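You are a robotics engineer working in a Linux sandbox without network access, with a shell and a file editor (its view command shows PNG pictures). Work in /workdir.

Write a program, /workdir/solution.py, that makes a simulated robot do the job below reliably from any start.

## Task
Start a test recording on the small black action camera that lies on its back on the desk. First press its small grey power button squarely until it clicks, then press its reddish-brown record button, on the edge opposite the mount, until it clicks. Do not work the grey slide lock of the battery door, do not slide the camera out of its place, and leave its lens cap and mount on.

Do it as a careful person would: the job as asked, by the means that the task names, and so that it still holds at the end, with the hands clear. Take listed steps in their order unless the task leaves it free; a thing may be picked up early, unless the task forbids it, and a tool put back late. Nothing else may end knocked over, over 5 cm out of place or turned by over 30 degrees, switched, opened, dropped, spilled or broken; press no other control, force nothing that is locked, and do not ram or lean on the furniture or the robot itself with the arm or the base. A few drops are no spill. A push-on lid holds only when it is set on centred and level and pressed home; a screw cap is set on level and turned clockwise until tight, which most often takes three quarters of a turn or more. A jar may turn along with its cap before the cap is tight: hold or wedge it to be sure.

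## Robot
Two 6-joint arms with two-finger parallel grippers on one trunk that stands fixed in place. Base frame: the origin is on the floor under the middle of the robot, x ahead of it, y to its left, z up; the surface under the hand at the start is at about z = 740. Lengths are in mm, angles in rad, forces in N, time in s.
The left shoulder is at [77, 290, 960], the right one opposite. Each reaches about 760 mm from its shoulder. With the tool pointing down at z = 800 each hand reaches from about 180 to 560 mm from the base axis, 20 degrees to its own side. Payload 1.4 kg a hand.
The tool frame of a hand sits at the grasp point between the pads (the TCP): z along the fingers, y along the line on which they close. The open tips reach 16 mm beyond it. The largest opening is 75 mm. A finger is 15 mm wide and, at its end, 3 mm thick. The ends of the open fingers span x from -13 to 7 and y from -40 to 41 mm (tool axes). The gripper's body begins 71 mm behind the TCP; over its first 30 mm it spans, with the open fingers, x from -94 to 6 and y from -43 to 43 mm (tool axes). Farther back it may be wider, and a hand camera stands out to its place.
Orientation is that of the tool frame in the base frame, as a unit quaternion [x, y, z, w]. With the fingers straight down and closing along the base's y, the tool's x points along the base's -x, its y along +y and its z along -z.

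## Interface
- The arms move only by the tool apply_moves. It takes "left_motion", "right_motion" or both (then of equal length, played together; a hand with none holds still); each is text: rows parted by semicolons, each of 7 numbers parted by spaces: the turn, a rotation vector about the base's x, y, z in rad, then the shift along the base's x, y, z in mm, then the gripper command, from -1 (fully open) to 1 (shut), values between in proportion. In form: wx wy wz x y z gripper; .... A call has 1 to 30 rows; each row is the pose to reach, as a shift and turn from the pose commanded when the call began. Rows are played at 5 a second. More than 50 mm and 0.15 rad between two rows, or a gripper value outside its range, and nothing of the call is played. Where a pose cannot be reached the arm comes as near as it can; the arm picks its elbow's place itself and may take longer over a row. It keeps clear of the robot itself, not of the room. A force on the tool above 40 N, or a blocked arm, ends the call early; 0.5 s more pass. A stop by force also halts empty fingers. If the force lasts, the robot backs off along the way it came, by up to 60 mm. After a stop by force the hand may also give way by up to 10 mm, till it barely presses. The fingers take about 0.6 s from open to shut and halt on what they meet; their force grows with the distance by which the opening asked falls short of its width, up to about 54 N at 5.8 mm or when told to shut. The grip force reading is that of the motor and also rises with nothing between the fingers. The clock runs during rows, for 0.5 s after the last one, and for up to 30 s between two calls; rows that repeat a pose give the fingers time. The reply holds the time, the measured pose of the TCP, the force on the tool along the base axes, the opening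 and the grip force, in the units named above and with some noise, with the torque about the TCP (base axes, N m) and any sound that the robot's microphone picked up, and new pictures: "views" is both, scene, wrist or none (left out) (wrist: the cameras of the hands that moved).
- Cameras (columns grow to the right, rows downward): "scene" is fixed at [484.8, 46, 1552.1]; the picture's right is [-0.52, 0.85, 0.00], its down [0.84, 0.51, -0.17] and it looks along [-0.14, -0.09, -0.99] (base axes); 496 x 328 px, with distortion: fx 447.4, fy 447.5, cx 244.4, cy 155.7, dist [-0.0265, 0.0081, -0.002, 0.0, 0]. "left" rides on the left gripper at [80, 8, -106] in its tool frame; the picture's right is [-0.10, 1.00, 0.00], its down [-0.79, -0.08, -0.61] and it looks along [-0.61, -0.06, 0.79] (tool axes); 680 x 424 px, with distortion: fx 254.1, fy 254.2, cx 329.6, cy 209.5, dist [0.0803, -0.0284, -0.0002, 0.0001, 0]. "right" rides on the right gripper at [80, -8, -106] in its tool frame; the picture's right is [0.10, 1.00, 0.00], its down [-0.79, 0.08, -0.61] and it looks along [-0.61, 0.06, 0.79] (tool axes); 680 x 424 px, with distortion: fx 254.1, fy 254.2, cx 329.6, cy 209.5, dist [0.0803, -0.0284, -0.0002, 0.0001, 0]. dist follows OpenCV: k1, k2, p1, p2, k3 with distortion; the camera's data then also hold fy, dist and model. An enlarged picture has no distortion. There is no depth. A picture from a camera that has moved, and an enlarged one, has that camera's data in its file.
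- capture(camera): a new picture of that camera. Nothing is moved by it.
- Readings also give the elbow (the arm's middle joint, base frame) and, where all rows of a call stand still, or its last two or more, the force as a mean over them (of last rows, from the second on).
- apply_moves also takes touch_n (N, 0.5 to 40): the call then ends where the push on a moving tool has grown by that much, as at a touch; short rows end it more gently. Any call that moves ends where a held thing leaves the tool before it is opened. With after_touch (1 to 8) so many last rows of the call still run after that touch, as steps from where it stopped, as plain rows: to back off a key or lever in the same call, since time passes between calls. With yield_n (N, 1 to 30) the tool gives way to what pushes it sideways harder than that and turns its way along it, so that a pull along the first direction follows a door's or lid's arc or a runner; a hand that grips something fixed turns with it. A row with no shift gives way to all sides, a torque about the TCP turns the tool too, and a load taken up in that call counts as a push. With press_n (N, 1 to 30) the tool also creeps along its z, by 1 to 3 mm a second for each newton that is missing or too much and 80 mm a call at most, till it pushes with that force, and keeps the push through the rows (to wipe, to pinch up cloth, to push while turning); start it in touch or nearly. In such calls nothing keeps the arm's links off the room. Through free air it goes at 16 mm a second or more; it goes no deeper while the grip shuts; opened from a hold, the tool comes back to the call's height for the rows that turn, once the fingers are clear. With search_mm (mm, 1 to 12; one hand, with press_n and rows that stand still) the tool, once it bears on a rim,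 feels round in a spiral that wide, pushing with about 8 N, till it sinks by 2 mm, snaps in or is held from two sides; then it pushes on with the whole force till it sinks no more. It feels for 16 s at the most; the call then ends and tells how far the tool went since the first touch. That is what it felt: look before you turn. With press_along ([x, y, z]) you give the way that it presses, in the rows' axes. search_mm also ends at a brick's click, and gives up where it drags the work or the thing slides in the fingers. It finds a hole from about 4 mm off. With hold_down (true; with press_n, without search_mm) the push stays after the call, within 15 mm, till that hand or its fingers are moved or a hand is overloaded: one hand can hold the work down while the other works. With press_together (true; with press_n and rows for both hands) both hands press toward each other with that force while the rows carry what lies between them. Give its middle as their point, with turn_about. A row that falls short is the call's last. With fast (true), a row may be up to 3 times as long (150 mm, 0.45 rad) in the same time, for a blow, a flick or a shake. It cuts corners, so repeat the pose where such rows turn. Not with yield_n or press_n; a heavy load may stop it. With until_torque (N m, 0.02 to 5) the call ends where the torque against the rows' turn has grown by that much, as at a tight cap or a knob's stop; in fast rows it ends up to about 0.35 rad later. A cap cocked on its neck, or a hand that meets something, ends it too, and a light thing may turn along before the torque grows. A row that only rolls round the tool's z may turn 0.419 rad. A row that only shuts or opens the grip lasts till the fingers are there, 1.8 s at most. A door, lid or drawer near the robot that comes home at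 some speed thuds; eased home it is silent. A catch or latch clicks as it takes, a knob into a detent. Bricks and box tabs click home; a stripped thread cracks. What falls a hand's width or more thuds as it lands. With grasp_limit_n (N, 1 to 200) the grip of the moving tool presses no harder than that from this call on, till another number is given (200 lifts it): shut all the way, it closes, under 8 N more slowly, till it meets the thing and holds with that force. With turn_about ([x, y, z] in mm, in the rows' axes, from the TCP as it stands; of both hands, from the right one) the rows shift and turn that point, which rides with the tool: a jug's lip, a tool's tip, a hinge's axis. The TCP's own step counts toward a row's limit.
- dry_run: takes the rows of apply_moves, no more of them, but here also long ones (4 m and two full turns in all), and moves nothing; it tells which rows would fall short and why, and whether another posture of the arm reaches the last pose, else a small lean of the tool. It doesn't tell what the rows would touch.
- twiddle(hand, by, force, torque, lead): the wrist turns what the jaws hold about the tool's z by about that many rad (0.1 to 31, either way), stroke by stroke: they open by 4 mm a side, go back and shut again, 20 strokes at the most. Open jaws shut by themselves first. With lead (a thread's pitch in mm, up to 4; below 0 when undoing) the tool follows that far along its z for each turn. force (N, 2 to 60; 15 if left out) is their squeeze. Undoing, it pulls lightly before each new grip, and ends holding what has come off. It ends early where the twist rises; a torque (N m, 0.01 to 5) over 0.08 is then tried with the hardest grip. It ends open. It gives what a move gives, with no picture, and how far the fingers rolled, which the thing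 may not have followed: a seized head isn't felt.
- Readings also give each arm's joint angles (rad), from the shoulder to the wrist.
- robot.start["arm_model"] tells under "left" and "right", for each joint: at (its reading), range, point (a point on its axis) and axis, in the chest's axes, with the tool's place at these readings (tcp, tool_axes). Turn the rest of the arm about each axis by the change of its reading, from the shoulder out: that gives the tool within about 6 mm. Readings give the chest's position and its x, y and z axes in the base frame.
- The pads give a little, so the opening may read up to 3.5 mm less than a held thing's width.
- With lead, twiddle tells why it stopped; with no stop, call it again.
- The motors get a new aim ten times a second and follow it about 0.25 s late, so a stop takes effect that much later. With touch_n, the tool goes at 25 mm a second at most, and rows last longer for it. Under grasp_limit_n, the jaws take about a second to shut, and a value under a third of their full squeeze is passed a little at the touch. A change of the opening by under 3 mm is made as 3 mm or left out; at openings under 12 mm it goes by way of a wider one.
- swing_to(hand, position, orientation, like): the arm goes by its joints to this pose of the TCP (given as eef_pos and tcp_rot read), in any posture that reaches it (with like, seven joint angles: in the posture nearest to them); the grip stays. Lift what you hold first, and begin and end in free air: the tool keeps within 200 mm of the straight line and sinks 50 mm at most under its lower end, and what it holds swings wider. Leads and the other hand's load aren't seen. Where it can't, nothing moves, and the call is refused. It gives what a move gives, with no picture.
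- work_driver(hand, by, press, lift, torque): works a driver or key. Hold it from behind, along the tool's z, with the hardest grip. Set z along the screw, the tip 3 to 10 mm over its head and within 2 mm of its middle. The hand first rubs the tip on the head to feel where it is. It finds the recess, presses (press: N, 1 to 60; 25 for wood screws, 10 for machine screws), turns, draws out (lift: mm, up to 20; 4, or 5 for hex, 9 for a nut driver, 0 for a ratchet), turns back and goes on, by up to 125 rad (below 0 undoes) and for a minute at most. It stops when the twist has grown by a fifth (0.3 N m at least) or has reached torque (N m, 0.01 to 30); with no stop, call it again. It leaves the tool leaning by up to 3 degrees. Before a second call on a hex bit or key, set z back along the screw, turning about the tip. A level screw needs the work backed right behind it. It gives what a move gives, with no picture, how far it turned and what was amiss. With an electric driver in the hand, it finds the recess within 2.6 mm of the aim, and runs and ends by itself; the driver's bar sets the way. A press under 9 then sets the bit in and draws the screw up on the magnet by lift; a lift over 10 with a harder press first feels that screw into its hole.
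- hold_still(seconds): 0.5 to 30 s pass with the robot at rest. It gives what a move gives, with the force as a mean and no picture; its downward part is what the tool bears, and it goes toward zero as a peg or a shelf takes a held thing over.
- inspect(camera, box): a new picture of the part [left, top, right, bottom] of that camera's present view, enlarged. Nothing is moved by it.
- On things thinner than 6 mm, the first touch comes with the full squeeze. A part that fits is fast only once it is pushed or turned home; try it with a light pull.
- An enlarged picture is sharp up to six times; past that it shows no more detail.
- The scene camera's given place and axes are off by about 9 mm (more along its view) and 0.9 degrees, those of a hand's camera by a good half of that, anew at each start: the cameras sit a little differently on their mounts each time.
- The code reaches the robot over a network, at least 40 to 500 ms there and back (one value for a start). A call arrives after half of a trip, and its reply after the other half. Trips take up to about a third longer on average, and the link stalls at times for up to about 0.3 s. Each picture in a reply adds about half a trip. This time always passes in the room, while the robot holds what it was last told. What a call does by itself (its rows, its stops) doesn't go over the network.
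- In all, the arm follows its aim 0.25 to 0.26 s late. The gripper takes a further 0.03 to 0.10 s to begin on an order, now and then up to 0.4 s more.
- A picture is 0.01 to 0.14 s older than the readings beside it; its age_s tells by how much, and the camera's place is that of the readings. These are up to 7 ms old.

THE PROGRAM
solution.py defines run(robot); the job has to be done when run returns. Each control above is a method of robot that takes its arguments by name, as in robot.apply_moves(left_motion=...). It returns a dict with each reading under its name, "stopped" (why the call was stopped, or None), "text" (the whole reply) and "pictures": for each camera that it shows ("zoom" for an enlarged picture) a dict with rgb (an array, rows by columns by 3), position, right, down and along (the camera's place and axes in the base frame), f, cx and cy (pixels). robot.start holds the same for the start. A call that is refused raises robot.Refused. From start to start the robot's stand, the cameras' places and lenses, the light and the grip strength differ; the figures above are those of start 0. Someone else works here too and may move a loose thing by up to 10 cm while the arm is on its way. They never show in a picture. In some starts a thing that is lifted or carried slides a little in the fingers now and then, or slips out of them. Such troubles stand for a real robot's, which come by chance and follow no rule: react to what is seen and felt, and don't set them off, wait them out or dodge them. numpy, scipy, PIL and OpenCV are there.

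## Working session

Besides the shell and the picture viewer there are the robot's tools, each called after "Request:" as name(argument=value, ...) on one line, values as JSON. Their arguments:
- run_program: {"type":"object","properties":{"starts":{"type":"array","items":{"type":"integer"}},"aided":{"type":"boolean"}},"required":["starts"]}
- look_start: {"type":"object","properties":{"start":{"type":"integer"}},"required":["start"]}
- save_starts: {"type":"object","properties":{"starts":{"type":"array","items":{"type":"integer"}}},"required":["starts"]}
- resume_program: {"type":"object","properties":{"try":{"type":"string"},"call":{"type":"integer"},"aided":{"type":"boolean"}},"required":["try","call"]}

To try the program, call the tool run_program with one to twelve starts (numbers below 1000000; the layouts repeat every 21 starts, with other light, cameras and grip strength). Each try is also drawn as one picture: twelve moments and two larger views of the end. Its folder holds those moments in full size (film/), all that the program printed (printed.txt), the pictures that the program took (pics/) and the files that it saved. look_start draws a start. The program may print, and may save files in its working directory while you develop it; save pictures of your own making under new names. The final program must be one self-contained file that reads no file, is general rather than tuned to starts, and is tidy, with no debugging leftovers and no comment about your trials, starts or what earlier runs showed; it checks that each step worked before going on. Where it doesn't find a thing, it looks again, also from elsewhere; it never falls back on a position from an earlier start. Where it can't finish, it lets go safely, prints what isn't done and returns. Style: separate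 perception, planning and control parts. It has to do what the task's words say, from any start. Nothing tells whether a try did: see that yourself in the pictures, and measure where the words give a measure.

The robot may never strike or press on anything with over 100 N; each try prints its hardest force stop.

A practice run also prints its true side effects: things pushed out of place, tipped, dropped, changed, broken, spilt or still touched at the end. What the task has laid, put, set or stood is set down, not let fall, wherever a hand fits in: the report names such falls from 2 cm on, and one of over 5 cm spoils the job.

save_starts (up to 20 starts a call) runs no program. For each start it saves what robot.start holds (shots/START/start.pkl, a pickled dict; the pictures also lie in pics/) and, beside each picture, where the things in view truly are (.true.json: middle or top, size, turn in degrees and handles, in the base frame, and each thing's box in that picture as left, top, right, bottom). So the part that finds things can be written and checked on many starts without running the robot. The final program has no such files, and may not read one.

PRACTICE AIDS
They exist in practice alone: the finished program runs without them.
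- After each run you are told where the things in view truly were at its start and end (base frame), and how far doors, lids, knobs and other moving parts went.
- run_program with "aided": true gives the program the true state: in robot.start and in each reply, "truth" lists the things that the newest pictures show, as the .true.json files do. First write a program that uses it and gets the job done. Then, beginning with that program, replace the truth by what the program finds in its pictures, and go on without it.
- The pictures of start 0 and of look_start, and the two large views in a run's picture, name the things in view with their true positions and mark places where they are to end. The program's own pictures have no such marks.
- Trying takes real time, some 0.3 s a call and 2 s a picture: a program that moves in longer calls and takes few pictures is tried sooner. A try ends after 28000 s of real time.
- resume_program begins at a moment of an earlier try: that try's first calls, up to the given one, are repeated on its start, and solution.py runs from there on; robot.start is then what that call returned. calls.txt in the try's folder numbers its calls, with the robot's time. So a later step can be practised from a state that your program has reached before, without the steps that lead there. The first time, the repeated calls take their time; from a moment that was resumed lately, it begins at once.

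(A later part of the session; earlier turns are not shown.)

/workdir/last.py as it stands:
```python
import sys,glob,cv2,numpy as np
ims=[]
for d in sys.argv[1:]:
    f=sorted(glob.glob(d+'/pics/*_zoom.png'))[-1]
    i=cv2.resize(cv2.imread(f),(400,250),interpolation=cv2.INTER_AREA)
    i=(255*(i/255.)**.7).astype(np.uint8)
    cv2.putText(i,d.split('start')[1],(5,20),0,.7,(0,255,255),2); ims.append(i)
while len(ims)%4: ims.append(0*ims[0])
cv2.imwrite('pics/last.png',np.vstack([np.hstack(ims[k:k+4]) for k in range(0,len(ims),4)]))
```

Request:
run_program(starts=[2001,2102,2203,2304,2405,2506,2607,2708,2809,2910,3011,3112])

```text
start 2001: the program ran to its end; ended at 70 s after 68 calls; force stops 0; side effects: none; picture: runs/033_start2001/film.png
truly, at the start (base frame, mm): camera power button middle [520.0, 42.0, 768.0], slid to -0.0 (shut 0.0, open 1.0); camera record button middle [515.0, 9.0, 752.0], slid to -0.0 (shut 0.0, open 1.0); black storage case zip middle [570.0, -245.0, 767.0], slid to 0.0 (shut 104.0, open 0.0); black lens cap middle [483.0, 26.0, 771.0], turned -3.0 degrees; fitted adhesive base middle [502.0, 88.0, 758.0], turned -6.0 degrees; mount buckle middle [503.0, 81.0, 757.0], turned to 0.0 degrees (shut 0.0, open 50.0); tilting camera mount middle [501.0, 66.0, 756.0], turned -3.0 degrees; action camera middle [499.0, 34.0, 757.0], turned -3.0 degrees; mount thumb screw middle [524.0, 68.0, 757.0], turned to 0.0 degrees (shut 0.0, open 180.0); housing buckle middle [645.0, -131.0, 757.0], turned to 0.0 degrees (shut 0.0, open -50.0); housing thumb screw middle [650.0, -105.0, 757.0], turned to 0.0 degrees (shut 0.0, open 180.0); black storage case middle [643.0, -284.0, 758.0], turned -80.0 degrees; contents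 leaflet middle [664.0, -227.0, 740.0], its own corners [[612.0, -189.0, 740.0], [611.0, -263.0, 740.0], [716.0, -264.0, 740.0], [717.0, -190.0, 741.0]], 100% lying open; steel pin middle [651.0, -322.0, 747.0], turned -70.0 degrees; clear dive housing middle [682.0, -112.0, 764.0], turned -78.0 degrees; grey lens cloth middle [678.0, -122.0, 741.0], its own corners [[628.0, -53.0, 741.0], [622.0, -186.0, 743.0], [727.0, -191.0, 742.0], [734.0, -57.0, 741.0]], 100% lying open
truly, at the end (base frame, mm): camera power button middle [520.0, 43.0, 768.0], slid to -0.0 (shut 0.0, open 1.0); camera record button middle [515.0, 10.0, 752.0], slid to -0.0 (shut 0.0, open 1.0); black storage case zip middle [570.0, -245.0, 767.0], slid to 0.0 (shut 104.0, open 0.0); parcel scale tare button middle [584.0, 365.0, 759.0], slid to -0.0 (shut 0.0, open 2.0); fitted adhesive base middle [501.0, 89.0, 758.0], turned -5.0 degrees; mount buckle middle [502.0, 82.0, 757.0], turned to 0.0 degrees (shut 0.0, open 50.0); tilting camera mount middle [500.0, 67.0, 756.0], turned -2.0 degrees; black lens cap middle [483.0, 27.0, 771.0], turned -2.0 degrees; mount thumb screw middle [523.0, 69.0, 757.0], turned to 0.0 degrees (shut 0.0, open 180.0); action camera middle [499.0, 35.0, 757.0], turned -2.0 degrees; battery door slide lock middle [532.0, 42.0, 766.0], slid to 0.0 (shut 0.0, open 5.0); black storage case middle [643.0, -284.0, 758.0], turned -80.0 degrees; camera battery door middle [533.0, 33.0, 754.0], turned to 0.2 degrees (shut 0.0, open 90.0); steel pin middle [651.0, -322.0, 747.0], turned -70.0 degrees; blue storage case zip middle [635.0, 107.0, 766.0], slid to 104.0 (shut 104.0, open 0.0); contents leaflet middle [664.0, -227.0, 740.0], its own corners [[612.0, -189.0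, 740.0], [611.0, -263.0, 740.0], [716.0, -264.0, 740.0], [717.0, -190.0, 741.0]], 100% lying open
truly, parts that move: camera power button slides from 0 (shut) to 1 (open) mm: -0 at the start, -0 to 1.2 on the way, -0 at the end; camera record button slides from 0 (shut) to 1 (open) mm: -0 at the start, -0 to 1.2 on the way, -0 at the end; black storage case zip slides from 104 (shut) to 0 (open) mm: 0 at the start, 0 to 0 on the way, 0 at the end; mount buckle turns from 0 (shut) to 50 (open) degrees: 0 at the start, 0 to 0 on the way, 0 at the end; mount thumb screw turns from 0 (shut) to 180 (open) degrees: 0 at the start, 0 to 0 on the way, 0 at the end; housing buckle turns from 0 (shut) to -50 (open) degrees: 0 at the start, 0 to 0 on the way, 0 at the end; housing thumb screw turns from 0 (shut) to 180 (open) degrees: 0 at the start, 0 to 0 on the way, 0 at the end; parcel scale tare button slides from 0 (shut) to 2 (open) mm: -0 at the start, -0 to -0 on the way, -0 at the end
Done: the camera is on and recording.

start 2102: the program ran to its end; ended at 88 s after 67 calls; force stops 0; side effects: none; picture: runs/033_start2102/film.png
truly, at the start (base frame, mm): camera power button middle [570.0, 42.0, 768.0], slid to -0.0 (shut 0.0, open 1.0); black lens cap middle [533.0, 25.0, 771.0], turned -3.0 degrees; fitted adhesive base middle [551.0, 87.0, 758.0], turned -6.0 degrees; mount buckle middle [553.0, 81.0, 757.0], turned to 0.0 degrees (shut 0.0, open 50.0); tilting camera mount middle [551.0, 66.0, 756.0], turned -3.0 degrees; action camera middle [549.0, 33.0, 757.0], turned -3.0 degrees; mount thumb screw middle [574.0, 67.0, 757.0], turned to 0.0 degrees (shut 0.0, open 180.0); blue storage case zip middle [685.0, 107.0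, 766.0], slid to 104.0 (shut 104.0, open 0.0); parcel scale tare button middle [634.0, 365.0, 759.0], slid to -0.0 (shut 0.0, open 2.0); black storage case zip middle [620.0, -245.0, 767.0], slid to 0.0 (shut 104.0, open 0.0); blue storage case lid middle [754.0, 154.0, 799.0], turned to -0.0 degrees (shut 0.0, open 180.0); blue storage case middle [753.0, 154.0, 758.0], turned -94.0 degrees; housing buckle middle [695.0, -131.0, 757.0], turned to 0.0 degrees (shut 0.0, open -50.0); housing thumb screw middle [700.0, -105.0, 757.0], turned to 0.0 degrees (shut 0.0, open 180.0)
truly, at the end (base frame, mm): camera power button middle [569.0, 44.0, 768.0], slid to -0.0 (shut 0.0, open 1.0); camera record button middle [564.0, 11.0, 752.0], slid to -0.0 (shut 0.0, open 1.0); black storage case zip middle [620.0, -245.0, 767.0], slid to 0.0 (shut 104.0, open 0.0); fitted adhesive base middle [550.0, 89.0, 758.0], turned -5.0 degrees; mount buckle middle [551.0, 83.0, 757.0], turned to 0.0 degrees (shut 0.0, open 50.0); parcel scale tare button middle [634.0, 365.0, 759.0], slid to -0.0 (shut 0.0, open 2.0); tilting camera mount middle [549.0, 68.0, 756.0], turned -2.0 degrees; black lens cap middle [532.0, 27.0, 771.0], turned -2.0 degrees; mount thumb screw middle [572.0, 70.0, 757.0], turned to 0.0 degrees (shut 0.0, open 180.0); action camera middle [548.0, 35.0, 757.0], turned -2.0 degrees; battery door slide lock middle [582.0, 44.0, 766.0], slid to 0.0 (shut 0.0, open 5.0); camera battery door middle [582.0, 34.0, 754.0], turned to 0.2 degrees (shut 0.0, open 90.0)
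truly, parts that move: camera power button slides from 0 (shut) to 1 (open) mm: -0 at the start, -0 to 1.2 on the way, -0 at the end; mount buckle turns from 0 (shut) to 50 (open) degrees: 0 at the start, 0 to 0 on the way, 0 at the end; mount thumb screw turns from 0 (shut) to 180 (open) degrees: 0 at the start, 0 to 0 on the way, 0 at the end; blue storage case zip slides from 104 (shut) to 0 (open) mm: 104 at the start, 104 to 104 on the way, 104 at the end; parcel scale tare button slides from 0 (shut) to 2 (open) mm: -0 at the start, -0 to -0 on the way, -0 at the end; black storage case zip slides from 104 (shut) to 0 (open) mm: 0 at the start, 0 to 0 on the way, 0 at the end; blue storage case lid turns from 0 (shut) to 180 (open) degrees: -0 at the start, -0 to -0 on the way, -0 at the end; housing buckle turns from 0 (shut) to -50 (open) degrees: 0 at the start, 0 to 0 on the way, 0 at the end
Done: the camera is on and recording.

start 2203: the program ran to its end; ended at 77 s after 62 calls; force stops 0; side effects: none; picture: runs/033_start2203/film.png
truly, at the start (base frame, mm): fitted adhesive base middle [552.0, 88.0, 758.0], turned -6.0 degrees; mount buckle middle [553.0, 81.0, 757.0], turned to 0.0 degrees (shut 0.0, open 50.0); black lens cap middle [533.0, 26.0, 771.0], turned -3.0 degrees; tilting camera mount middle [551.0, 66.0, 756.0], turned -3.0 degrees; action camera middle [549.0, 34.0, 757.0], turned -3.0 degrees; mount thumb screw middle [574.0, 68.0, 757.0], turned to 0.0 degrees (shut 0.0, open 180.0); black storage case zip middle [620.0, -245.0, 767.0], slid to 0.0 (shut 104.0, open 0.0); parcel scale tare button middle [634.0, 365.0, 759.0], slid to -0.0 (shut 0.0, open 2.0); blue storage case zip middle [685.0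, 107.0, 766.0], slid to 104.0 (shut 104.0, open 0.0); housing buckle middle [695.0, -131.0, 757.0], turned to 0.0 degrees (shut 0.0, open -50.0); blue storage case lid middle [754.0, 154.0, 799.0], turned to -0.0 degrees (shut 0.0, open 180.0); housing thumb screw middle [700.0, -105.0, 757.0], turned to 0.0 degrees (shut 0.0, open 180.0)
truly, at the end (base frame, mm): camera power button middle [571.0, 42.0, 768.0], slid to -0.0 (shut 0.0, open 1.0); camera record button middle [566.0, 8.0, 752.0], slid to -0.0 (shut 0.0, open 1.0); black storage case zip middle [620.0, -245.0, 767.0], slid to 0.0 (shut 104.0, open 0.0); fitted adhesive base middle [552.0, 87.0, 758.0], turned -5.0 degrees; mount buckle middle [553.0, 80.0, 757.0], turned to 0.0 degrees (shut 0.0, open 50.0); parcel scale tare button middle [634.0, 365.0, 759.0], slid to -0.0 (shut 0.0, open 2.0); tilting camera mount middle [551.0, 65.0, 756.0], turned -2.0 degrees; black lens cap middle [534.0, 25.0, 771.0], turned -2.0 degrees; mount thumb screw middle [574.0, 67.0, 757.0], turned to 0.0 degrees (shut 0.0, open 180.0); action camera middle [550.0, 33.0, 757.0], turned -2.0 degrees; battery door slide lock middle [584.0, 41.0, 766.0], slid to 0.0 (shut 0.0, open 5.0); camera battery door middle [584.0, 31.0, 754.0], turned to 0.2 degrees (shut 0.0, open 90.0)
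truly, parts that move: mount buckle turns from 0 (shut) to 50 (open) degrees: 0 at the start, 0 to 0 on the way, 0 at the end; mount thumb screw turns from 0 (shut) to 180 (open) degrees: 0 at the start, 0 to 0 on the way, 0 at the end; black storage case zip slides from 104 (shut) to 0 (open) mm: 0 at the start, 0 to 0 on the way, 0 at the end; parcel scale tare button slides from 0 (shut) to 2 (open) mm: -0 at the start, -0 to -0 on the way, -0 at the end; blue storage case zip slides from 104 (shut) to 0 (open) mm: 104 at the start, 104 to 104 on the way, 104 at the end; housing buckle turns from 0 (shut) to -50 (open) degrees: 0 at the start, 0 to 0 on the way, 0 at the end; blue storage case lid turns from 0 (shut) to 180 (open) degrees: -0 at the start, -0 to -0 on the way, -0 at the end; housing thumb screw turns from 0 (shut) to 180 (open) degrees: 0 at the start, 0 to 0 on the way, 0 at the end
Done: the camera is on and recording.

start 2304: the program ran to its end; ended at 83 s after 66 calls; force stops 0; side effects: none; picture: runs/033_start2304/film.png
truly, at the start (base frame, mm): black storage case zip middle [620.0, -245.0, 767.0], slid to 0.0 (shut 104.0, open 0.0); black lens cap middle [533.0, 26.0, 771.0], turned -3.0 degrees; action camera middle [549.0, 34.0, 757.0], turned -3.0 degrees; fitted adhesive base middle [552.0, 88.0, 758.0], turned -6.0 degrees; mount buckle middle [553.0, 81.0, 757.0], turned to 0.0 degrees (shut 0.0, open 50.0); tilting camera mount middle [551.0, 66.0, 756.0], turned -3.0 degrees; mount thumb screw middle [574.0, 68.0, 757.0], turned to 0.0 degrees (shut 0.0, open 180.0); housing buckle middle [695.0, -131.0, 757.0], turned to 0.0 degrees (shut 0.0, open -50.0); black storage case middle [693.0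, -284.0, 758.0], turned -80.0 degrees; housing thumb screw middle [700.0, -105.0, 757.0], turned to 0.0 degrees (shut 0.0, open 180.0); contents leaflet middle [714.0, -227.0, 740.0], its own corners [[662.0, -189.0, 740.0], [661.0, -263.0, 740.0], [766.0, -264.0, 740.0], [767.0, -190.0, 741.0]], 100% lying open; steel pin middle [701.0, -322.0, 747.0], turned -70.0 degrees; grey lens cloth middle [728.0, -122.0, 741.0], its own corners [[678.0, -53.0, 741.0], [672.0, -186.0, 743.0], [777.0, -191.0, 742.0], [784.0, -57.0, 741.0]], 100% lying open; clear cloth sleeve middle [728.0, -117.0, 741.0]; clear dive housing middle [732.0, -112.0, 764.0], turned -78.0 degrees; housing latch middle [731.0, -69.0, 754.0], turned to -0.0 degrees (shut 0.0, open 80.0)
truly, at the end (base frame, mm): camera power button middle [569.0, 43.0, 768.0], slid to -0.0 (shut 0.0, open 1.0); camera record button middle [564.0, 10.0, 752.0], slid to -0.0 (shut 0.0, open 1.0); black storage case zip middle [620.0, -245.0, 767.0], slid to 0.0 (shut 104.0, open 0.0); fitted adhesive base middle [550.0, 88.0, 758.0], turned -5.0 degrees; mount buckle middle [551.0, 82.0, 757.0], turned to 0.0 degrees (shut 0.0, open 50.0); parcel scale tare button middle [634.0, 365.0, 759.0], slid to -0.0 (shut 0.0, open 2.0); tilting camera mount middle [549.0, 67.0, 756.0], turned -2.0 degrees; black lens cap middle [532.0, 26.0, 771.0], turned -2.0 degrees; mount thumb screw middle [572.0, 69.0, 757.0], turned to 0.0 degrees (shut 0.0, open 180.0); action camera middle [548.0, 35.0, 757.0], turned -2.0 degrees; battery door slide lock middle [582.0, 43.0, 766.0], slid to 0.0 (shut 0.0, open 5.0); camera battery door middle [582.0, 33.0, 754.0], turned to 0.2 degrees (shut 0.0, open 90.0)
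truly, parts that move: black storage case zip slides from 104 (shut) to 0 (open) mm: 0 at the start, 0 to 0 on the way, 0 at the end; mount buckle turns from 0 (shut) to 50 (open) degrees: 0 at the start, 0 to 0 on the way, 0 at the end; mount thumb screw turns from 0 (shut) to 180 (open) degrees: 0 at the start, 0 to 0 on the way, 0 at the end; housing buckle turns from 0 (shut) to -50 (open) degrees: 0 at the start, 0 to 0 on the way, 0 at the end; housing thumb screw turns from 0 (shut) to 180 (open) degrees: 0 at the start, 0 to 0 on the way, 0 at the end; housing latch turns from 0 (shut) to 80 (open) degrees: -0 at the start, -0 to -0 on the way, -0 at the end; parcel scale tare button slides from 0 (shut) to 2 (open) mm: -0 at the start, -0 to -0 on the way, -0 at the end; camera power button slides from 0 (shut) to 1 (open) mm: -0 at the start, -0 to 1.2 on the way, -0 at the end
Done: the camera is on and recording.

start 2405: the program ran to its end; ended at 72 s after 64 calls; force stops 0; side effects: none; picture: runs/033_start2405/film.png
truly, at the start (base frame, mm): camera power button middle [570.0, 42.0, 768.0], slid to -0.0 (shut 0.0, open 1.0); black lens cap middle [533.0, 26.0, 771.0], turned -3.0 degrees; action camera middle [549.0, 34.0, 757.0], turned -3.0 degrees; fitted adhesive base middle [552.0, 88.0, 758.0], turned -6.0 degrees; tilting camera mount middle [551.0, 66.0, 756.0], turned -3.0 degrees; mount buckle middle [553.0, 81.0, 757.0], turned to 0.0 degrees (shut 0.0, open 50.0); mount thumb screw middle [574.0, 68.0, 757.0], turned to 0.0 degrees (shut 0.0, open 180.0); black storage case zip middle [620.0, -245.0, 767.0], slid to 0.0 (shut 104.0, open 0.0)
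truly, at the end (base frame, mm): camera power button middle [570.0, 42.0, 768.0], slid to -0.0 (shut 0.0, open 1.0); camera record button middle [564.0, 9.0, 752.0], slid to -0.0 (shut 0.0, open 1.0); black storage case zip middle [620.0, -245.0, 767.0], slid to 0.0 (shut 104.0, open 0.0); fitted adhesive base middle [551.0, 88.0, 758.0], turned -6.0 degrees; mount buckle middle [552.0, 81.0, 757.0], turned to 0.0 degrees (shut 0.0, open 50.0); parcel scale tare button middle [634.0, 365.0, 759.0], slid to -0.0 (shut 0.0, open 2.0); tilting camera mount middle [550.0, 66.0, 756.0], turned -3.0 degrees; black lens cap middle [532.0, 26.0, 771.0], turned -3.0 degrees; mount thumb screw middle [573.0, 68.0, 757.0], turned to 0.0 degrees (shut 0.0, open 180.0); action camera middle [548.0, 34.0, 757.0], turned -3.0 degrees; battery door slide lock middle [582.0, 41.0, 766.0], slid to 0.0 (shut 0.0, open 5.0); camera battery door middle [582.0, 32.0, 754.0], turned to 0.2 degrees (shut 0.0, open 90.0)
truly, parts that move: camera power button slides from 0 (shut) to 1 (open) mm: -0 at the start, -0 to 1.2 on the way, -0 at the end; mount buckle turns from 0 (shut) to 50 (open) degrees: 0 at the start, 0 to 0 on the way, 0 at the end; mount thumb screw turns from 0 (shut) to 180 (open) degrees: 0 at the start, 0 to 0 on the way, 0 at the end; black storage case zip slides from 104 (shut) to 0 (open) mm: 0 at the start, 0 to 0 on the way, 0 at the end; parcel scale tare button slides from 0 (shut) to 2 (open) mm: -0 at the start, -0 to -0 on the way, -0 at the end; battery door slide lock slides from 0 (shut) to 5 (open) mm: 0 at the start, 0 to 0 on the way, 0 at the end; camera battery door turns from 0 (shut) to 90 (open) degrees: 0.2 at the start, 0.2 to 0.2 on the way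, 0.2 at the end; blue storage case zip slides from 104 (shut) to 0 (open) mm: 104 at the start, 104 to 104 on the way, 104 at the end
Done: the camera is on and recording.

start 2506: the program ran to its end; ended at 86 s after 66 calls; force stops 0; side effects: none; picture: runs/033_start2506/film.png
truly, at the start (base frame, mm): camera power button middle [570.0, 92.0, 768.0], slid to -0.0 (shut 0.0, open 1.0); camera record button middle [565.0, 59.0, 752.0], slid to -0.0 (shut 0.0, open 1.0); fitted adhesive base middle [552.0, 138.0, 758.0], turned -6.0 degrees; black lens cap middle [533.0, 76.0, 771.0], turned -3.0 degrees; mount buckle middle [553.0, 131.0, 757.0], turned to 0.0 degrees (shut 0.0, open 50.0); tilting camera mount middle [551.0, 116.0, 756.0], turned -3.0 degrees; black storage case zip middle [620.0, -195.0, 767.0], slid to 0.0 (shut 104.0, open 0.0); action camera middle [549.0, 84.0, 757.0], turned -3.0 degrees; mount thumb screw middle [574.0, 118.0, 757.0], turned to 0.0 degrees (shut 0.0, open 180.0); housing buckle middle [695.0, -81.0, 757.0], turned to 0.0 degrees (shut 0.0, open -50.0); black storage case middle [693.0, -234.0, 758.0], turned -80.0 degrees; housing thumb screw middle [700.0, -55.0, 757.0], turned to 0.0 degrees (shut 0.0, open 180.0); blue storage case zip middle [685.0, 157.0, 766.0], slid to 104.0 (shut 104.0, open 0.0); parcel scale tare button middle [634.0, 415.0, 759.0], slid to -0.0 (shut 0.0, open 2.0); contents leaflet middle [714.0, -177.0, 740.0], its own corners [[662.0, -139.0, 740.0], [661.0, -213.0, 740.0], [766.0, -214.0, 740.0], [767.0, -140.0, 741.0]], 100% lying open; steel pin middle [701.0, -272.0, 747.0], turned -70.0 degrees
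truly, at the end (base frame, mm): camera power button middle [569.0, 95.0, 768.0], slid to -0.0 (shut 0.0, open 1.0); camera record button middle [564.0, 61.0, 752.0], slid to -0.0 (shut 0.0, open 1.0); fitted adhesive base middle [549.0, 140.0, 758.0], turned -5.0 degrees; mount buckle middle [551.0, 133.0, 757.0], turned to 0.1 degrees (shut 0.0, open 50.0); tilting camera mount middle [549.0, 118.0, 756.0], turned -2.0 degrees; black lens cap middle [532.0, 78.0, 771.0], turned -2.0 degrees; action camera middle [548.0, 86.0, 757.0], turned -2.0 degrees; mount thumb screw middle [572.0, 120.0, 757.0], turned to 0.0 degrees (shut 0.0, open 180.0); black storage case zip middle [620.0, -195.0, 767.0], slid to 0.0 (shut 104.0, open 0.0); battery door slide lock middle [582.0, 94.0, 766.0], slid to 0.0 (shut 0.0, open 5.0); parcel scale tare button middle [634.0, 415.0, 759.0], slid to -0.0 (shut 0.0, open 2.0); camera battery door middle [582.0, 84.0, 754.0], turned to 0.2 degrees (shut 0.0, open 90.0)
truly, parts that move: camera power button slides from 0 (shut) to 1 (open) mm: -0 at the start, -0 to 1.2 on the way, -0 at the end; camera record button slides from 0 (shut) to 1 (open) mm: -0 at the start, -0 to 1.2 on the way, -0 at the end; mount buckle turns from 0 (shut) to 50 (open) degrees: 0 at the start, 0 to 0.1 on the way, 0.1 at the end; black storage case zip slides from 104 (shut) to 0 (open) mm: 0 at the start, 0 to 0 on the way, 0 at the end; mount thumb screw turns from 0 (shut) to 180 (open) degrees: 0 at the start, 0 to 0 on the way, 0 at the end; housing buckle turns from 0 (shut) to -50 (open) degrees: 0 at the start, 0 to 0 on the way, 0 at the end; housing thumb screw turns from 0 (shut) to 180 (open) degrees: 0 at the start, 0 to 0 on the way,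 0 at the end; blue storage case zip slides from 104 (shut) to 0 (open) mm: 104 at the start, 104 to 104 on the way, 104 at the end
Done: the camera is on and recording.

start 2607: the program ran to its end; ended at 73 s after 64 calls; force stops 0; side effects: none; picture: runs/033_start2607/film.png
truly, at the start (base frame, mm): camera power button middle [520.0, 42.0, 768.0], slid to -0.0 (shut 0.0, open 1.0); black lens cap middle [483.0, 26.0, 771.0], turned -3.0 degrees; fitted adhesive base middle [502.0, 88.0, 758.0], turned -6.0 degrees; mount buckle middle [503.0, 81.0, 757.0], turned to 0.0 degrees (shut 0.0, open 50.0); tilting camera mount middle [501.0, 66.0, 756.0], turned -3.0 degrees; action camera middle [499.0, 34.0, 757.0], turned -3.0 degrees; mount thumb screw middle [524.0, 68.0, 757.0], turned to 0.0 degrees (shut 0.0, open 180.0); blue storage case zip middle [635.0, 107.0, 766.0], slid to 104.0 (shut 104.0, open 0.0); parcel scale tare button middle [584.0, 365.0, 759.0], slid to -0.0 (shut 0.0, open 2.0); black storage case zip middle [570.0, -245.0, 767.0], slid to 0.0 (shut 104.0, open 0.0); blue storage case lid middle [704.0, 154.0, 799.0], turned to -0.0 degrees (shut 0.0, open 180.0)
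truly, at the end (base frame, mm): camera power button middle [520.0, 42.0, 768.0], slid to -0.0 (shut 0.0, open 1.0); camera record button middle [514.0, 9.0, 752.0], slid to -0.0 (shut 0.0, open 1.0); black storage case zip middle [570.0, -245.0, 767.0], slid to 0.0 (shut 104.0, open 0.0); parcel scale tare button middle [584.0, 365.0, 759.0], slid to -0.0 (shut 0.0, open 2.0); fitted adhesive base middle [501.0, 88.0, 758.0], turned -6.0 degrees; mount buckle middle [502.0, 81.0, 757.0], turned to 0.0 degrees (shut 0.0, open 50.0); tilting camera mount middle [500.0, 66.0, 756.0], turned -3.0 degrees; black lens cap middle [483.0, 26.0, 771.0], turned -3.0 degrees; mount thumb screw middle [523.0, 68.0, 757.0], turned to 0.0 degrees (shut 0.0, open 180.0); action camera middle [498.0, 34.0, 757.0], turned -3.0 degrees; battery door slide lock middle [532.0, 41.0, 766.0], slid to 0.0 (shut 0.0, open 5.0); black storage case middle [643.0, -284.0, 758.0], turned -80.0 degrees; camera battery door middle [533.0, 32.0, 754.0], turned to 0.2 degrees (shut 0.0, open 90.0); steel pin middle [651.0, -322.0, 747.0], turned -70.0 degrees; blue storage case zip middle [635.0, 107.0, 766.0], slid to 104.0 (shut 104.0, open 0.0); contents leaflet middle [664.0, -227.0, 740.0], its own corners [[612.0, -189.0, 740.0], [611.0, -263.0, 740.0], [716.0, -264.0, 740.0], [717.0, -190.0, 741.0]], 100% lying open
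truly, parts that move: camera power button slides from 0 (shut) to 1 (open) mm: -0 at the start, -0 to 1.2 on the way, -0 at the end; mount buckle turns from 0 (shut) to 50 (open) degrees: 0 at the start, 0 to 0 on the way, 0 at the end; mount thumb screw turns from 0 (shut) to 180 (open) degrees: 0 at the start, 0 to 0 on the way, 0 at the end; blue storage case zip slides from 104 (shut) to 0 (open) mm: 104 at the start, 104 to 104 on the way, 104 at the end; parcel scale tare button slides from 0 (shut) to 2 (open) mm: -0 at the start, -0 to -0 on the way, -0 at the end; black storage case zip slides from 104 (shut) to 0 (open) mm: 0 at the start, 0 to 0 on the way, 0 at the end; blue storage case lid turns from 0 (shut) to 180 (open) degrees: -0 at the start, -0 to -0 on the way, -0 at the end; housing buckle turns from 0 (shut) to -50 (open) degrees: 0 at the start, 0 to 0 on the way, 0 at the end
Done: the camera is on and recording.

start 2708: the program ran to its end; ended at 82 s after 66 calls; force stops 0; side effects: none; picture: runs/033_start2708/film.png
truly, at the start (base frame, mm): black lens cap middle [533.0, 26.0, 771.0], turned -3.0 degrees; black storage case zip middle [620.0, -245.0, 767.0], slid to 0.0 (shut 104.0, open 0.0); action camera middle [549.0, 34.0, 757.0], turned -3.0 degrees; tilting camera mount middle [551.0, 66.0, 756.0], turned -3.0 degrees; mount buckle middle [553.0, 81.0, 757.0], turned to 0.0 degrees (shut 0.0, open 50.0); fitted adhesive base middle [552.0, 88.0, 758.0], turned -6.0 degrees; mount thumb screw middle [574.0, 68.0, 757.0], turned to 0.0 degrees (shut 0.0, open 180.0); housing buckle middle [695.0, -131.0, 757.0], turned to 0.0 degrees (shut 0.0, open -50.0); housing thumb screw middle [700.0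, -105.0, 757.0], turned to 0.0 degrees (shut 0.0, open 180.0); black storage case middle [693.0, -284.0, 758.0], turned -80.0 degrees; contents leaflet middle [714.0, -227.0, 740.0], its own corners [[662.0, -189.0, 740.0], [661.0, -263.0, 740.0], [766.0, -264.0, 740.0], [767.0, -190.0, 741.0]], 100% lying open; steel pin middle [701.0, -322.0, 747.0], turned -70.0 degrees; grey lens cloth middle [728.0, -122.0, 741.0], its own corners [[678.0, -53.0, 741.0], [672.0, -186.0, 743.0], [777.0, -191.0, 742.0], [784.0, -57.0, 741.0]], 100% lying open; clear cloth sleeve middle [728.0, -117.0, 741.0]; clear dive housing middle [732.0, -112.0, 764.0], turned -78.0 degrees; housing latch middle [731.0, -69.0, 754.0], turned to -0.0 degrees (shut 0.0, open 80.0)
truly, at the end (base frame, mm): camera power button middle [570.0, 43.0, 768.0], slid to -0.0 (shut 0.0, open 1.0); camera record button middle [565.0, 10.0, 752.0], slid to -0.0 (shut 0.0, open 1.0); black storage case zip middle [620.0, -245.0, 767.0], slid to 0.0 (shut 104.0, open 0.0); fitted adhesive base middle [551.0, 88.0, 758.0], turned -5.0 degrees; mount buckle middle [552.0, 82.0, 757.0], turned to 0.0 degrees (shut 0.0, open 50.0); parcel scale tare button middle [634.0, 365.0, 759.0], slid to -0.0 (shut 0.0, open 2.0); tilting camera mount middle [550.0, 67.0, 756.0], turned -2.0 degrees; black lens cap middle [533.0, 26.0, 771.0], turned -2.0 degrees; mount thumb screw middle [573.0, 69.0, 757.0], turned to 0.0 degrees (shut 0.0, open 180.0); action camera middle [549.0, 34.0, 757.0], turned -2.0 degrees; battery door slide lock middle [582.0, 42.0, 766.0], slid to 0.0 (shut 0.0, open 5.0); camera battery door middle [583.0, 33.0, 754.0], turned to 0.2 degrees (shut 0.0, open 90.0)
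truly, parts that move: black storage case zip slides from 104 (shut) to 0 (open) mm: 0 at the start, 0 to 0 on the way, 0 at the end; mount buckle turns from 0 (shut) to 50 (open) degrees: 0 at the start, 0 to 0 on the way, 0 at the end; mount thumb screw turns from 0 (shut) to 180 (open) degrees: 0 at the start, 0 to 0 on the way, 0 at the end; housing buckle turns from 0 (shut) to -50 (open) degrees: 0 at the start, 0 to 0 on the way, 0 at the end; housing thumb screw turns from 0 (shut) to 180 (open) degrees: 0 at the start, 0 to 0 on the way, 0 at the end; housing latch turns from 0 (shut) to 80 (open) degrees: -0 at the start, -0 to -0 on the way, -0 at the end; parcel scale tare button slides from 0 (shut) to 2 (open) mm: -0 at the start, -0 to -0 on the way, -0 at the end; camera power button slides from 0 (shut) to 1 (open) mm: -0 at the start, -0 to 1.2 on the way, -0 at the end
Done: the camera is on and recording.

start 2809: the program ran to its end; ended at 84 s after 68 calls; force stops 0; side effects: none; picture: runs/033_start2809/film.png
truly, at the start (base frame, mm): fitted adhesive base middle [552.0, 138.0, 758.0], turned -6.0 degrees; black lens cap middle [533.0, 76.0, 771.0], turned -3.0 degrees; mount buckle middle [553.0, 131.0, 757.0], turned to 0.0 degrees (shut 0.0, open 50.0); tilting camera mount middle [551.0, 116.0, 756.0], turned -3.0 degrees; action camera middle [549.0, 84.0, 757.0], turned -3.0 degrees; mount thumb screw middle [574.0, 118.0, 757.0], turned to 0.0 degrees (shut 0.0, open 180.0); blue storage case zip middle [685.0, 157.0, 766.0], slid to 104.0 (shut 104.0, open 0.0); parcel scale tare button middle [634.0, 415.0, 759.0], slid to -0.0 (shut 0.0, open 2.0); blue storage case lid middle [754.0, 204.0, 799.0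], turned to -0.0 degrees (shut 0.0, open 180.0); blue storage case middle [753.0, 204.0, 758.0], turned -94.0 degrees; housing thumb screw middle [700.0, -55.0, 757.0], turned to 0.0 degrees (shut 0.0, open 180.0); black storage case zip middle [620.0, -195.0, 767.0], slid to 0.0 (shut 104.0, open 0.0); housing latch middle [731.0, -19.0, 754.0], turned to -0.0 degrees (shut 0.0, open 80.0)
truly, at the end (base frame, mm): camera power button middle [570.0, 93.0, 768.0], slid to -0.0 (shut 0.0, open 1.0); camera record button middle [565.0, 60.0, 752.0], slid to -0.0 (shut 0.0, open 1.0); fitted adhesive base middle [551.0, 138.0, 758.0], turned -5.0 degrees; mount buckle middle [552.0, 132.0, 757.0], turned to 0.0 degrees (shut 0.0, open 50.0); tilting camera mount middle [550.0, 117.0, 756.0], turned -2.0 degrees; black lens cap middle [533.0, 76.0, 771.0], turned -2.0 degrees; action camera middle [549.0, 84.0, 757.0], turned -2.0 degrees; mount thumb screw middle [573.0, 119.0, 757.0], turned to 0.0 degrees (shut 0.0, open 180.0); black storage case zip middle [620.0, -195.0, 767.0], slid to 0.0 (shut 104.0, open 0.0); battery door slide lock middle [583.0, 92.0, 766.0], slid to 0.0 (shut 0.0, open 5.0); parcel scale tare button middle [634.0, 415.0, 759.0], slid to -0.0 (shut 0.0, open 2.0); camera battery door middle [583.0, 83.0, 754.0], turned to 0.2 degrees (shut 0.0, open 90.0)
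truly, parts that move: mount buckle turns from 0 (shut) to 50 (open) degrees: 0 at the start, 0 to 0 on the way, 0 at the end; mount thumb screw turns from 0 (shut) to 180 (open) degrees: 0 at the start, 0 to 0 on the way, 0 at the end; blue storage case zip slides from 104 (shut) to 0 (open) mm: 104 at the start, 104 to 104 on the way, 104 at the end; parcel scale tare button slides from 0 (shut) to 2 (open) mm: -0 at the start, -0 to -0 on the way, -0 at the end; blue storage case lid turns from 0 (shut) to 180 (open) degrees: -0 at the start, -0 to -0 on the way, -0 at the end; housing thumb screw turns from 0 (shut) to 180 (open) degrees: 0 at the start, 0 to 0 on the way, 0 at the end; black storage case zip slides from 104 (shut) to 0 (open) mm: 0 at the start, 0 to 0 on the way, 0 at the end; housing latch turns from 0 (shut) to 80 (open) degrees: -0 at the start, -0 to -0 on the way, -0 at the end
Done: the camera is on and recording.

start 2910: the program ran to its end; ended at 93 s after 64 calls; force stops 0; side effects: none; picture: runs/033_start2910/film.png
truly, at the start (base frame, mm): camera power button middle [570.0, 92.0, 768.0], slid to -0.0 (shut 0.0, open 1.0); black lens cap middle [533.0, 75.0, 771.0], turned -3.0 degrees; fitted adhesive base middle [551.0, 137.0, 758.0], turned -6.0 degrees; mount buckle middle [553.0, 131.0, 757.0], turned to 0.0 degrees (shut 0.0, open 50.0); tilting camera mount middle [551.0, 116.0, 756.0], turned -3.0 degrees; action camera middle [549.0, 83.0, 757.0], turned -3.0 degrees; mount thumb screw middle [574.0, 117.0, 757.0], turned to 0.0 degrees (shut 0.0, open 180.0); black storage case zip middle [620.0, -195.0, 767.0], slid to 0.0 (shut 104.0, open 0.0); blue storage case zip middle [685.0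, 157.0, 766.0], slid to 104.0 (shut 104.0, open 0.0)
truly, at the end (base frame, mm): camera power button middle [570.0, 93.0, 768.0], slid to -0.0 (shut 0.0, open 1.0); camera record button middle [565.0, 59.0, 752.0], slid to -0.0 (shut 0.0, open 1.0); fitted adhesive base middle [551.0, 138.0, 758.0], turned -5.0 degrees; mount buckle middle [552.0, 131.0, 757.0], turned to 0.0 degrees (shut 0.0, open 50.0); tilting camera mount middle [550.0, 116.0, 756.0], turned -2.0 degrees; black lens cap middle [533.0, 76.0, 771.0], turned -2.0 degrees; action camera middle [549.0, 84.0, 757.0], turned -2.0 degrees; mount thumb screw middle [573.0, 118.0, 757.0], turned to 0.0 degrees (shut 0.0, open 180.0); black storage case zip middle [620.0, -195.0, 767.0], slid to 0.0 (shut 104.0, open 0.0); battery door slide lock middle [582.0, 92.0, 766.0], slid to 0.0 (shut 0.0, open 5.0); parcel scale tare button middle [634.0, 415.0, 759.0], slid to -0.0 (shut 0.0, open 2.0); camera battery door middle [583.0, 82.0, 754.0], turned to 0.2 degrees (shut 0.0, open 90.0)
truly, parts that move: camera power button slides from 0 (shut) to 1 (open) mm: -0 at the start, -0 to 1.2 on the way, -0 at the end; mount buckle turns from 0 (shut) to 50 (open) degrees: 0 at the start, 0 to 0 on the way, 0 at the end; mount thumb screw turns from 0 (shut) to 180 (open) degrees: 0 at the start, 0 to 0 on the way, 0 at the end; black storage case zip slides from 104 (shut) to 0 (open) mm: 0 at the start, 0 to 0 on the way, 0 at the end; blue storage case zip slides from 104 (shut) to 0 (open) mm: 104 at the start, 104 to 104 on the way, 104 at the end; parcel scale tare button slides from 0 (shut) to 2 (open) mm: -0 at the start, -0 to -0 on the way, -0 at the end; camera record button slides from 0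 (shut) to 1 (open) mm: -0 at the start, -0 to -0 on the way, -0 at the end; battery door slide lock slides from 0 (shut) to 5 (open) mm: 0 at the start, 0 to 0 on the way, 0 at the end
Done: the camera is on and recording.

start 3011: the program ran to its end; ended at 95 s after 64 calls; force stops 0; side effects: none; picture: runs/033_start3011/film.png
truly, at the start (base frame, mm): camera power button middle [570.0, 42.0, 768.0], slid to -0.0 (shut 0.0, open 1.0); camera record button middle [565.0, 9.0, 752.0], slid to -0.0 (shut 0.0, open 1.0); fitted adhesive base middle [552.0, 88.0, 758.0], turned -6.0 degrees; black lens cap middle [533.0, 26.0, 771.0], turned -3.0 degrees; mount buckle middle [553.0, 81.0, 757.0], turned to 0.0 degrees (shut 0.0, open 50.0); tilting camera mount middle [551.0, 66.0, 756.0], turned -3.0 degrees; action camera middle [549.0, 34.0, 757.0], turned -3.0 degrees; mount thumb screw middle [574.0, 68.0, 757.0], turned to 0.0 degrees (shut 0.0, open 180.0); blue storage case zip middle [685.0, 107.0, 766.0], slid to 104.0 (shut 104.0, open 0.0); parcel scale tare button middle [634.0, 365.0, 759.0], slid to -0.0 (shut 0.0, open 2.0); black storage case zip middle [620.0, -245.0, 767.0], slid to 0.0 (shut 104.0, open 0.0); blue storage case lid middle [754.0, 154.0, 799.0], turned to -0.0 degrees (shut 0.0, open 180.0); blue storage case middle [753.0, 154.0, 758.0], turned -94.0 degrees; housing buckle middle [695.0, -131.0, 757.0], turned to 0.0 degrees (shut 0.0, open -50.0); housing thumb screw middle [700.0, -105.0, 757.0], turned to 0.0 degrees (shut 0.0, open 180.0)
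truly, at the end (base frame, mm): camera power button middle [570.0, 44.0, 768.0], slid to -0.0 (shut 0.0, open 1.0); camera record button middle [564.0, 10.0, 752.0], slid to -0.0 (shut 0.0, open 1.0); black storage case zip middle [620.0, -245.0, 767.0], slid to 0.0 (shut 104.0, open 0.0); fitted adhesive base middle [551.0, 89.0, 758.0], turned -6.0 degrees; mount buckle middle [552.0, 82.0, 757.0], turned to 0.0 degrees (shut 0.0, open 50.0); parcel scale tare button middle [634.0, 365.0, 759.0], slid to -0.0 (shut 0.0, open 2.0); tilting camera mount middle [550.0, 67.0, 756.0], turned -3.0 degrees; black lens cap middle [533.0, 27.0, 771.0], turned -3.0 degrees; mount thumb screw middle [573.0, 69.0, 757.0], turned to 0.0 degrees (shut 0.0, open 180.0); action camera middle [549.0, 35.0, 757.0], turned -3.0 degrees; battery door slide lock middle [582.0, 43.0, 766.0], slid to 0.0 (shut 0.0, open 5.0); camera battery door middle [583.0, 33.0, 754.0], turned to 0.2 degrees (shut 0.0, open 90.0)
truly, parts that move: camera power button slides from 0 (shut) to 1 (open) mm: -0 at the start, -0 to 1.2 on the way, -0 at the end; camera record button slides from 0 (shut) to 1 (open) mm: -0 at the start, -0 to 1.2 on the way, -0 at the end; mount buckle turns from 0 (shut) to 50 (open) degrees: 0 at the start, 0 to 0 on the way, 0 at the end; mount thumb screw turns from 0 (shut) to 180 (open) degrees: 0 at the start, 0 to 0 on the way, 0 at the end; blue storage case zip slides from 104 (shut) to 0 (open) mm: 104 at the start, 104 to 104 on the way, 104 at the end; parcel scale tare button slides from 0 (shut) to 2 (open) mm: -0 at the start, -0 to -0 on the way, -0 at the end; black storage case zip slides from 104 (shut) to 0 (open) mm: 0 at the start, 0 to 0 on the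 way, 0 at the end; blue storage case lid turns from 0 (shut) to 180 (open) degrees: -0 at the start, -0 to -0 on the way, -0 at the end
Done: the camera is on and recording.

start 3112: the program ran to its end; ended at 70 s after 62 calls; force stops 0; side effects: none; picture: runs/033_start3112/film.png
truly, at the start (base frame, mm): fitted adhesive base middle [552.0, 138.0, 758.0], turned -6.0 degrees; mount buckle middle [553.0, 131.0, 757.0], turned to 0.0 degrees (shut 0.0, open 50.0); tilting camera mount middle [551.0, 116.0, 756.0], turned -3.0 degrees; black lens cap middle [533.0, 76.0, 771.0], turned -3.0 degrees; mount thumb screw middle [574.0, 118.0, 757.0], turned to 0.0 degrees (shut 0.0, open 180.0); action camera middle [549.0, 84.0, 757.0], turned -3.0 degrees; parcel scale tare button middle [634.0, 415.0, 759.0], slid to -0.0 (shut 0.0, open 2.0); blue storage case zip middle [685.0, 157.0, 766.0], slid to 104.0 (shut 104.0, open 0.0); blue storage case lid middle [754.0, 204.0, 799.0], turned to -0.0 degrees (shut 0.0, open 180.0); blue storage case middle [753.0, 204.0, 758.0], turned -94.0 degrees; parcel scale middle [720.0, 470.0, 749.0], turned -90.0 degrees
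truly, at the end (base frame, mm): camera power button middle [570.0, 93.0, 768.0], slid to -0.0 (shut 0.0, open 1.0); camera record button middle [564.0, 60.0, 752.0], slid to -0.0 (shut 0.0, open 1.0); fitted adhesive base middle [550.0, 138.0, 758.0], turned -5.0 degrees; mount buckle middle [552.0, 132.0, 757.0], turned to 0.0 degrees (shut 0.0, open 50.0); tilting camera mount middle [550.0, 117.0, 756.0], turned -2.0 degrees; black lens cap middle [533.0, 76.0, 771.0], turned -2.0 degrees; action camera middle [548.0, 85.0, 757.0], turned -2.0 degrees; mount thumb screw middle [573.0, 119.0, 757.0], turned to 0.0 degrees (shut 0.0, open 180.0); black storage case zip middle [620.0, -195.0, 767.0], slid to 0.0 (shut 104.0, open 0.0); battery door slide lock middle [582.0, 92.0, 766.0], slid to 0.0 (shut 0.0, open 5.0); parcel scale tare button middle [634.0, 415.0, 759.0], slid to -0.0 (shut 0.0, open 2.0); camera battery door middle [583.0, 83.0, 754.0], turned to 0.2 degrees (shut 0.0, open 90.0)
truly, parts that move: mount buckle turns from 0 (shut) to 50 (open) degrees: 0 at the start, 0 to 0 on the way, 0 at the end; mount thumb screw turns from 0 (shut) to 180 (open) degrees: 0 at the start, 0 to 0 on the way, 0 at the end; parcel scale tare button slides from 0 (shut) to 2 (open) mm: -0 at the start, -0 to -0 on the way, -0 at the end; blue storage case zip slides from 104 (shut) to 0 (open) mm: 104 at the start, 104 to 104 on the way, 104 at the end; blue storage case lid turns from 0 (shut) to 180 (open) degrees: -0 at the start, -0 to -0 on the way, -0 at the end; black storage case zip slides from 104 (shut) to 0 (open) mm: 0 at the start, 0 to 0 on the way, 0 at the end; camera power button slides from 0 (shut) to 1 (open) mm: -0 at the start, -0 to 1.2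 on the way, -0 at the end; camera record button slides from 0 (shut) to 1 (open) mm: -0 at the start, -0 to -0 on the way, -0 at the end
Done: the camera is on and recording.
```

```bash
cd /workdir && python last.py runs/033_* && cat runs/033_*/printed.txt | sort | uniq -c && md5sum solution.py runs/033_start2001/solution.py
```

```text
     12 Done: the camera is on and recording.
58199c0a408c27522c50e025fa8c92a1  solution.py
58199c0a408c27522c50e025fa8c92a1  runs/033_start2001/solution.py
```

View /workdir/pics/last.png

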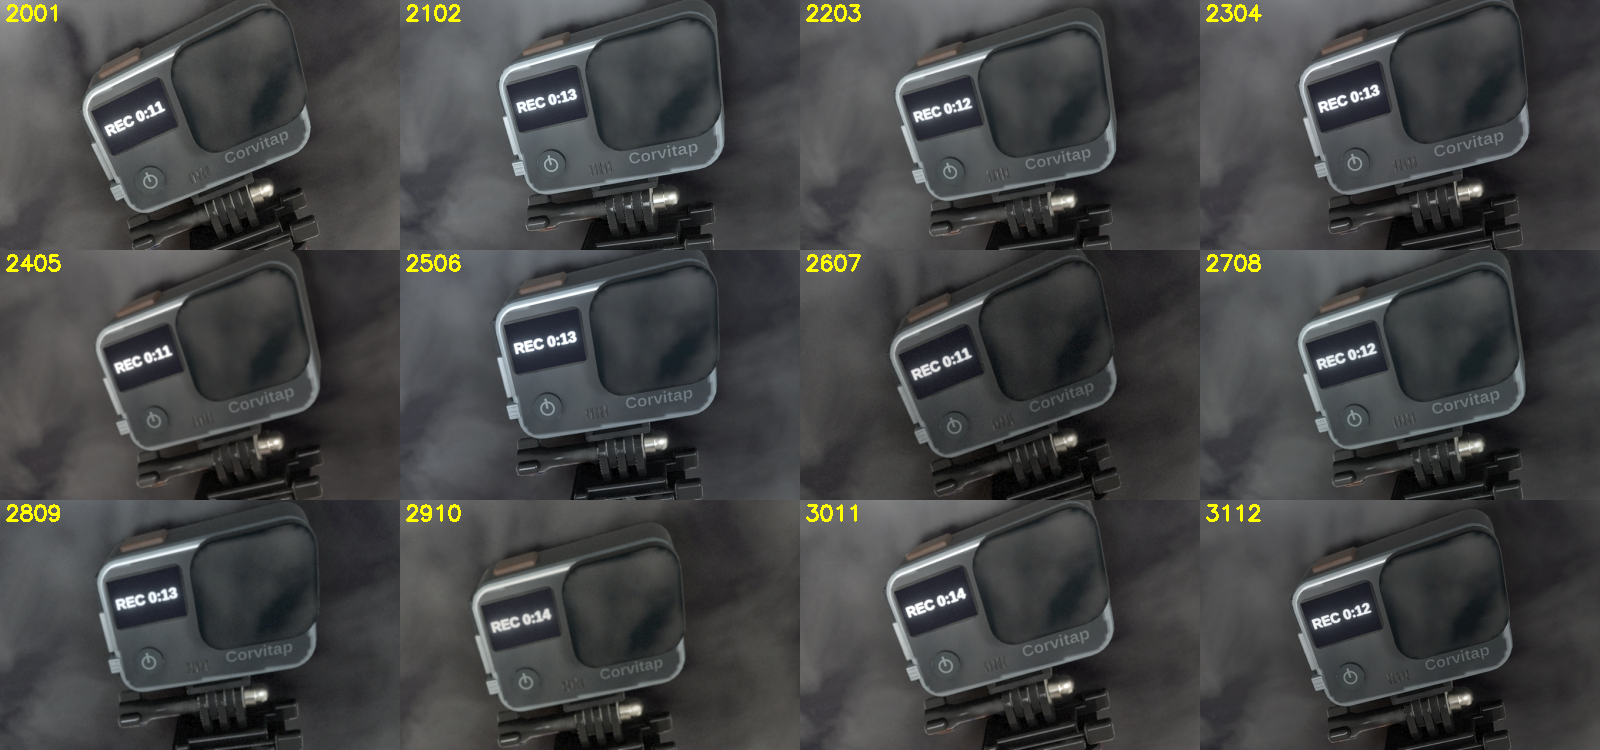

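View /workdir/runs/033_start3112/film.png

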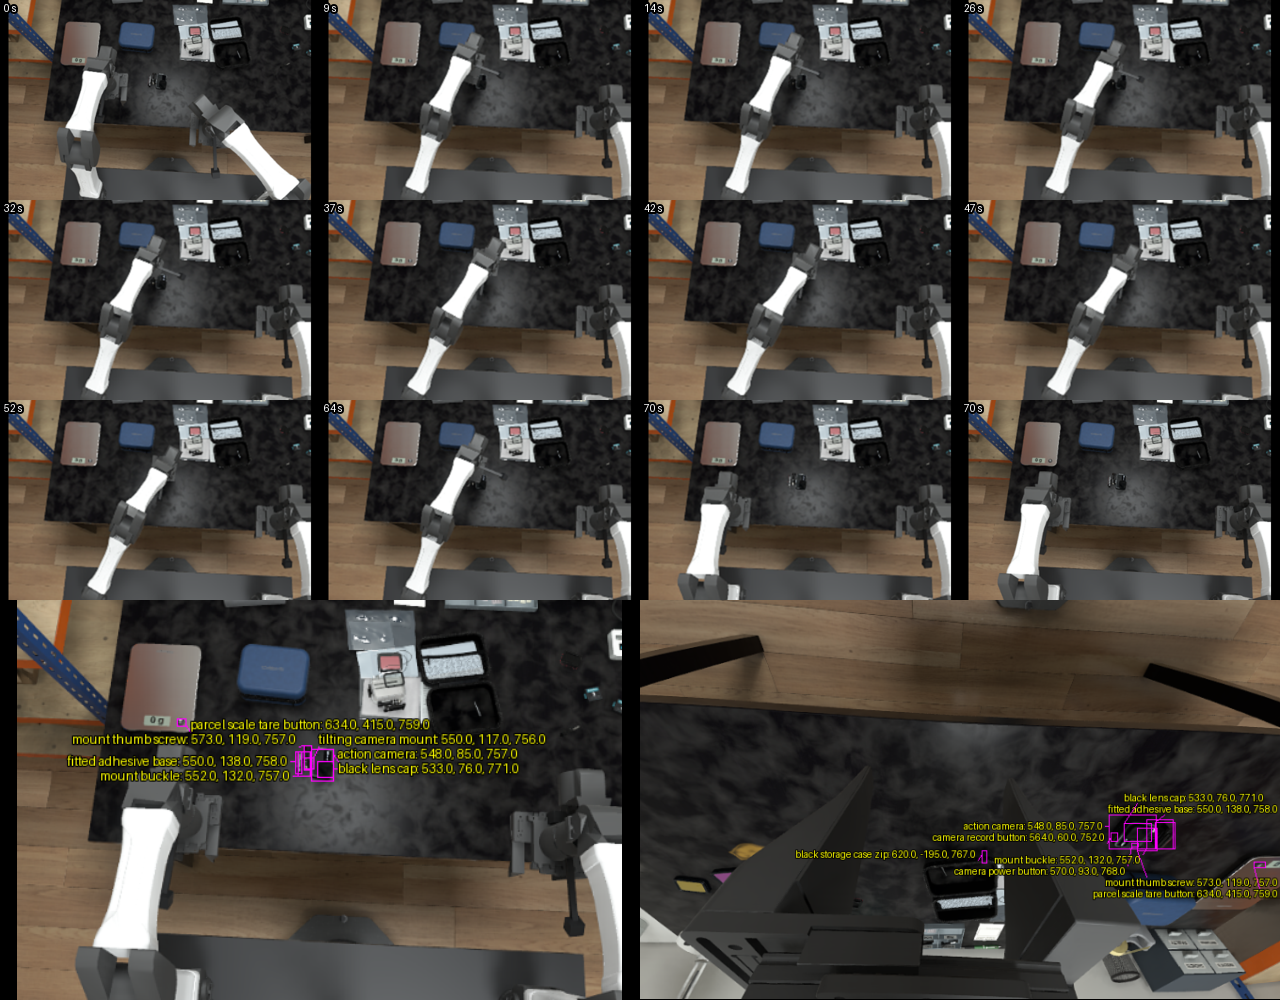

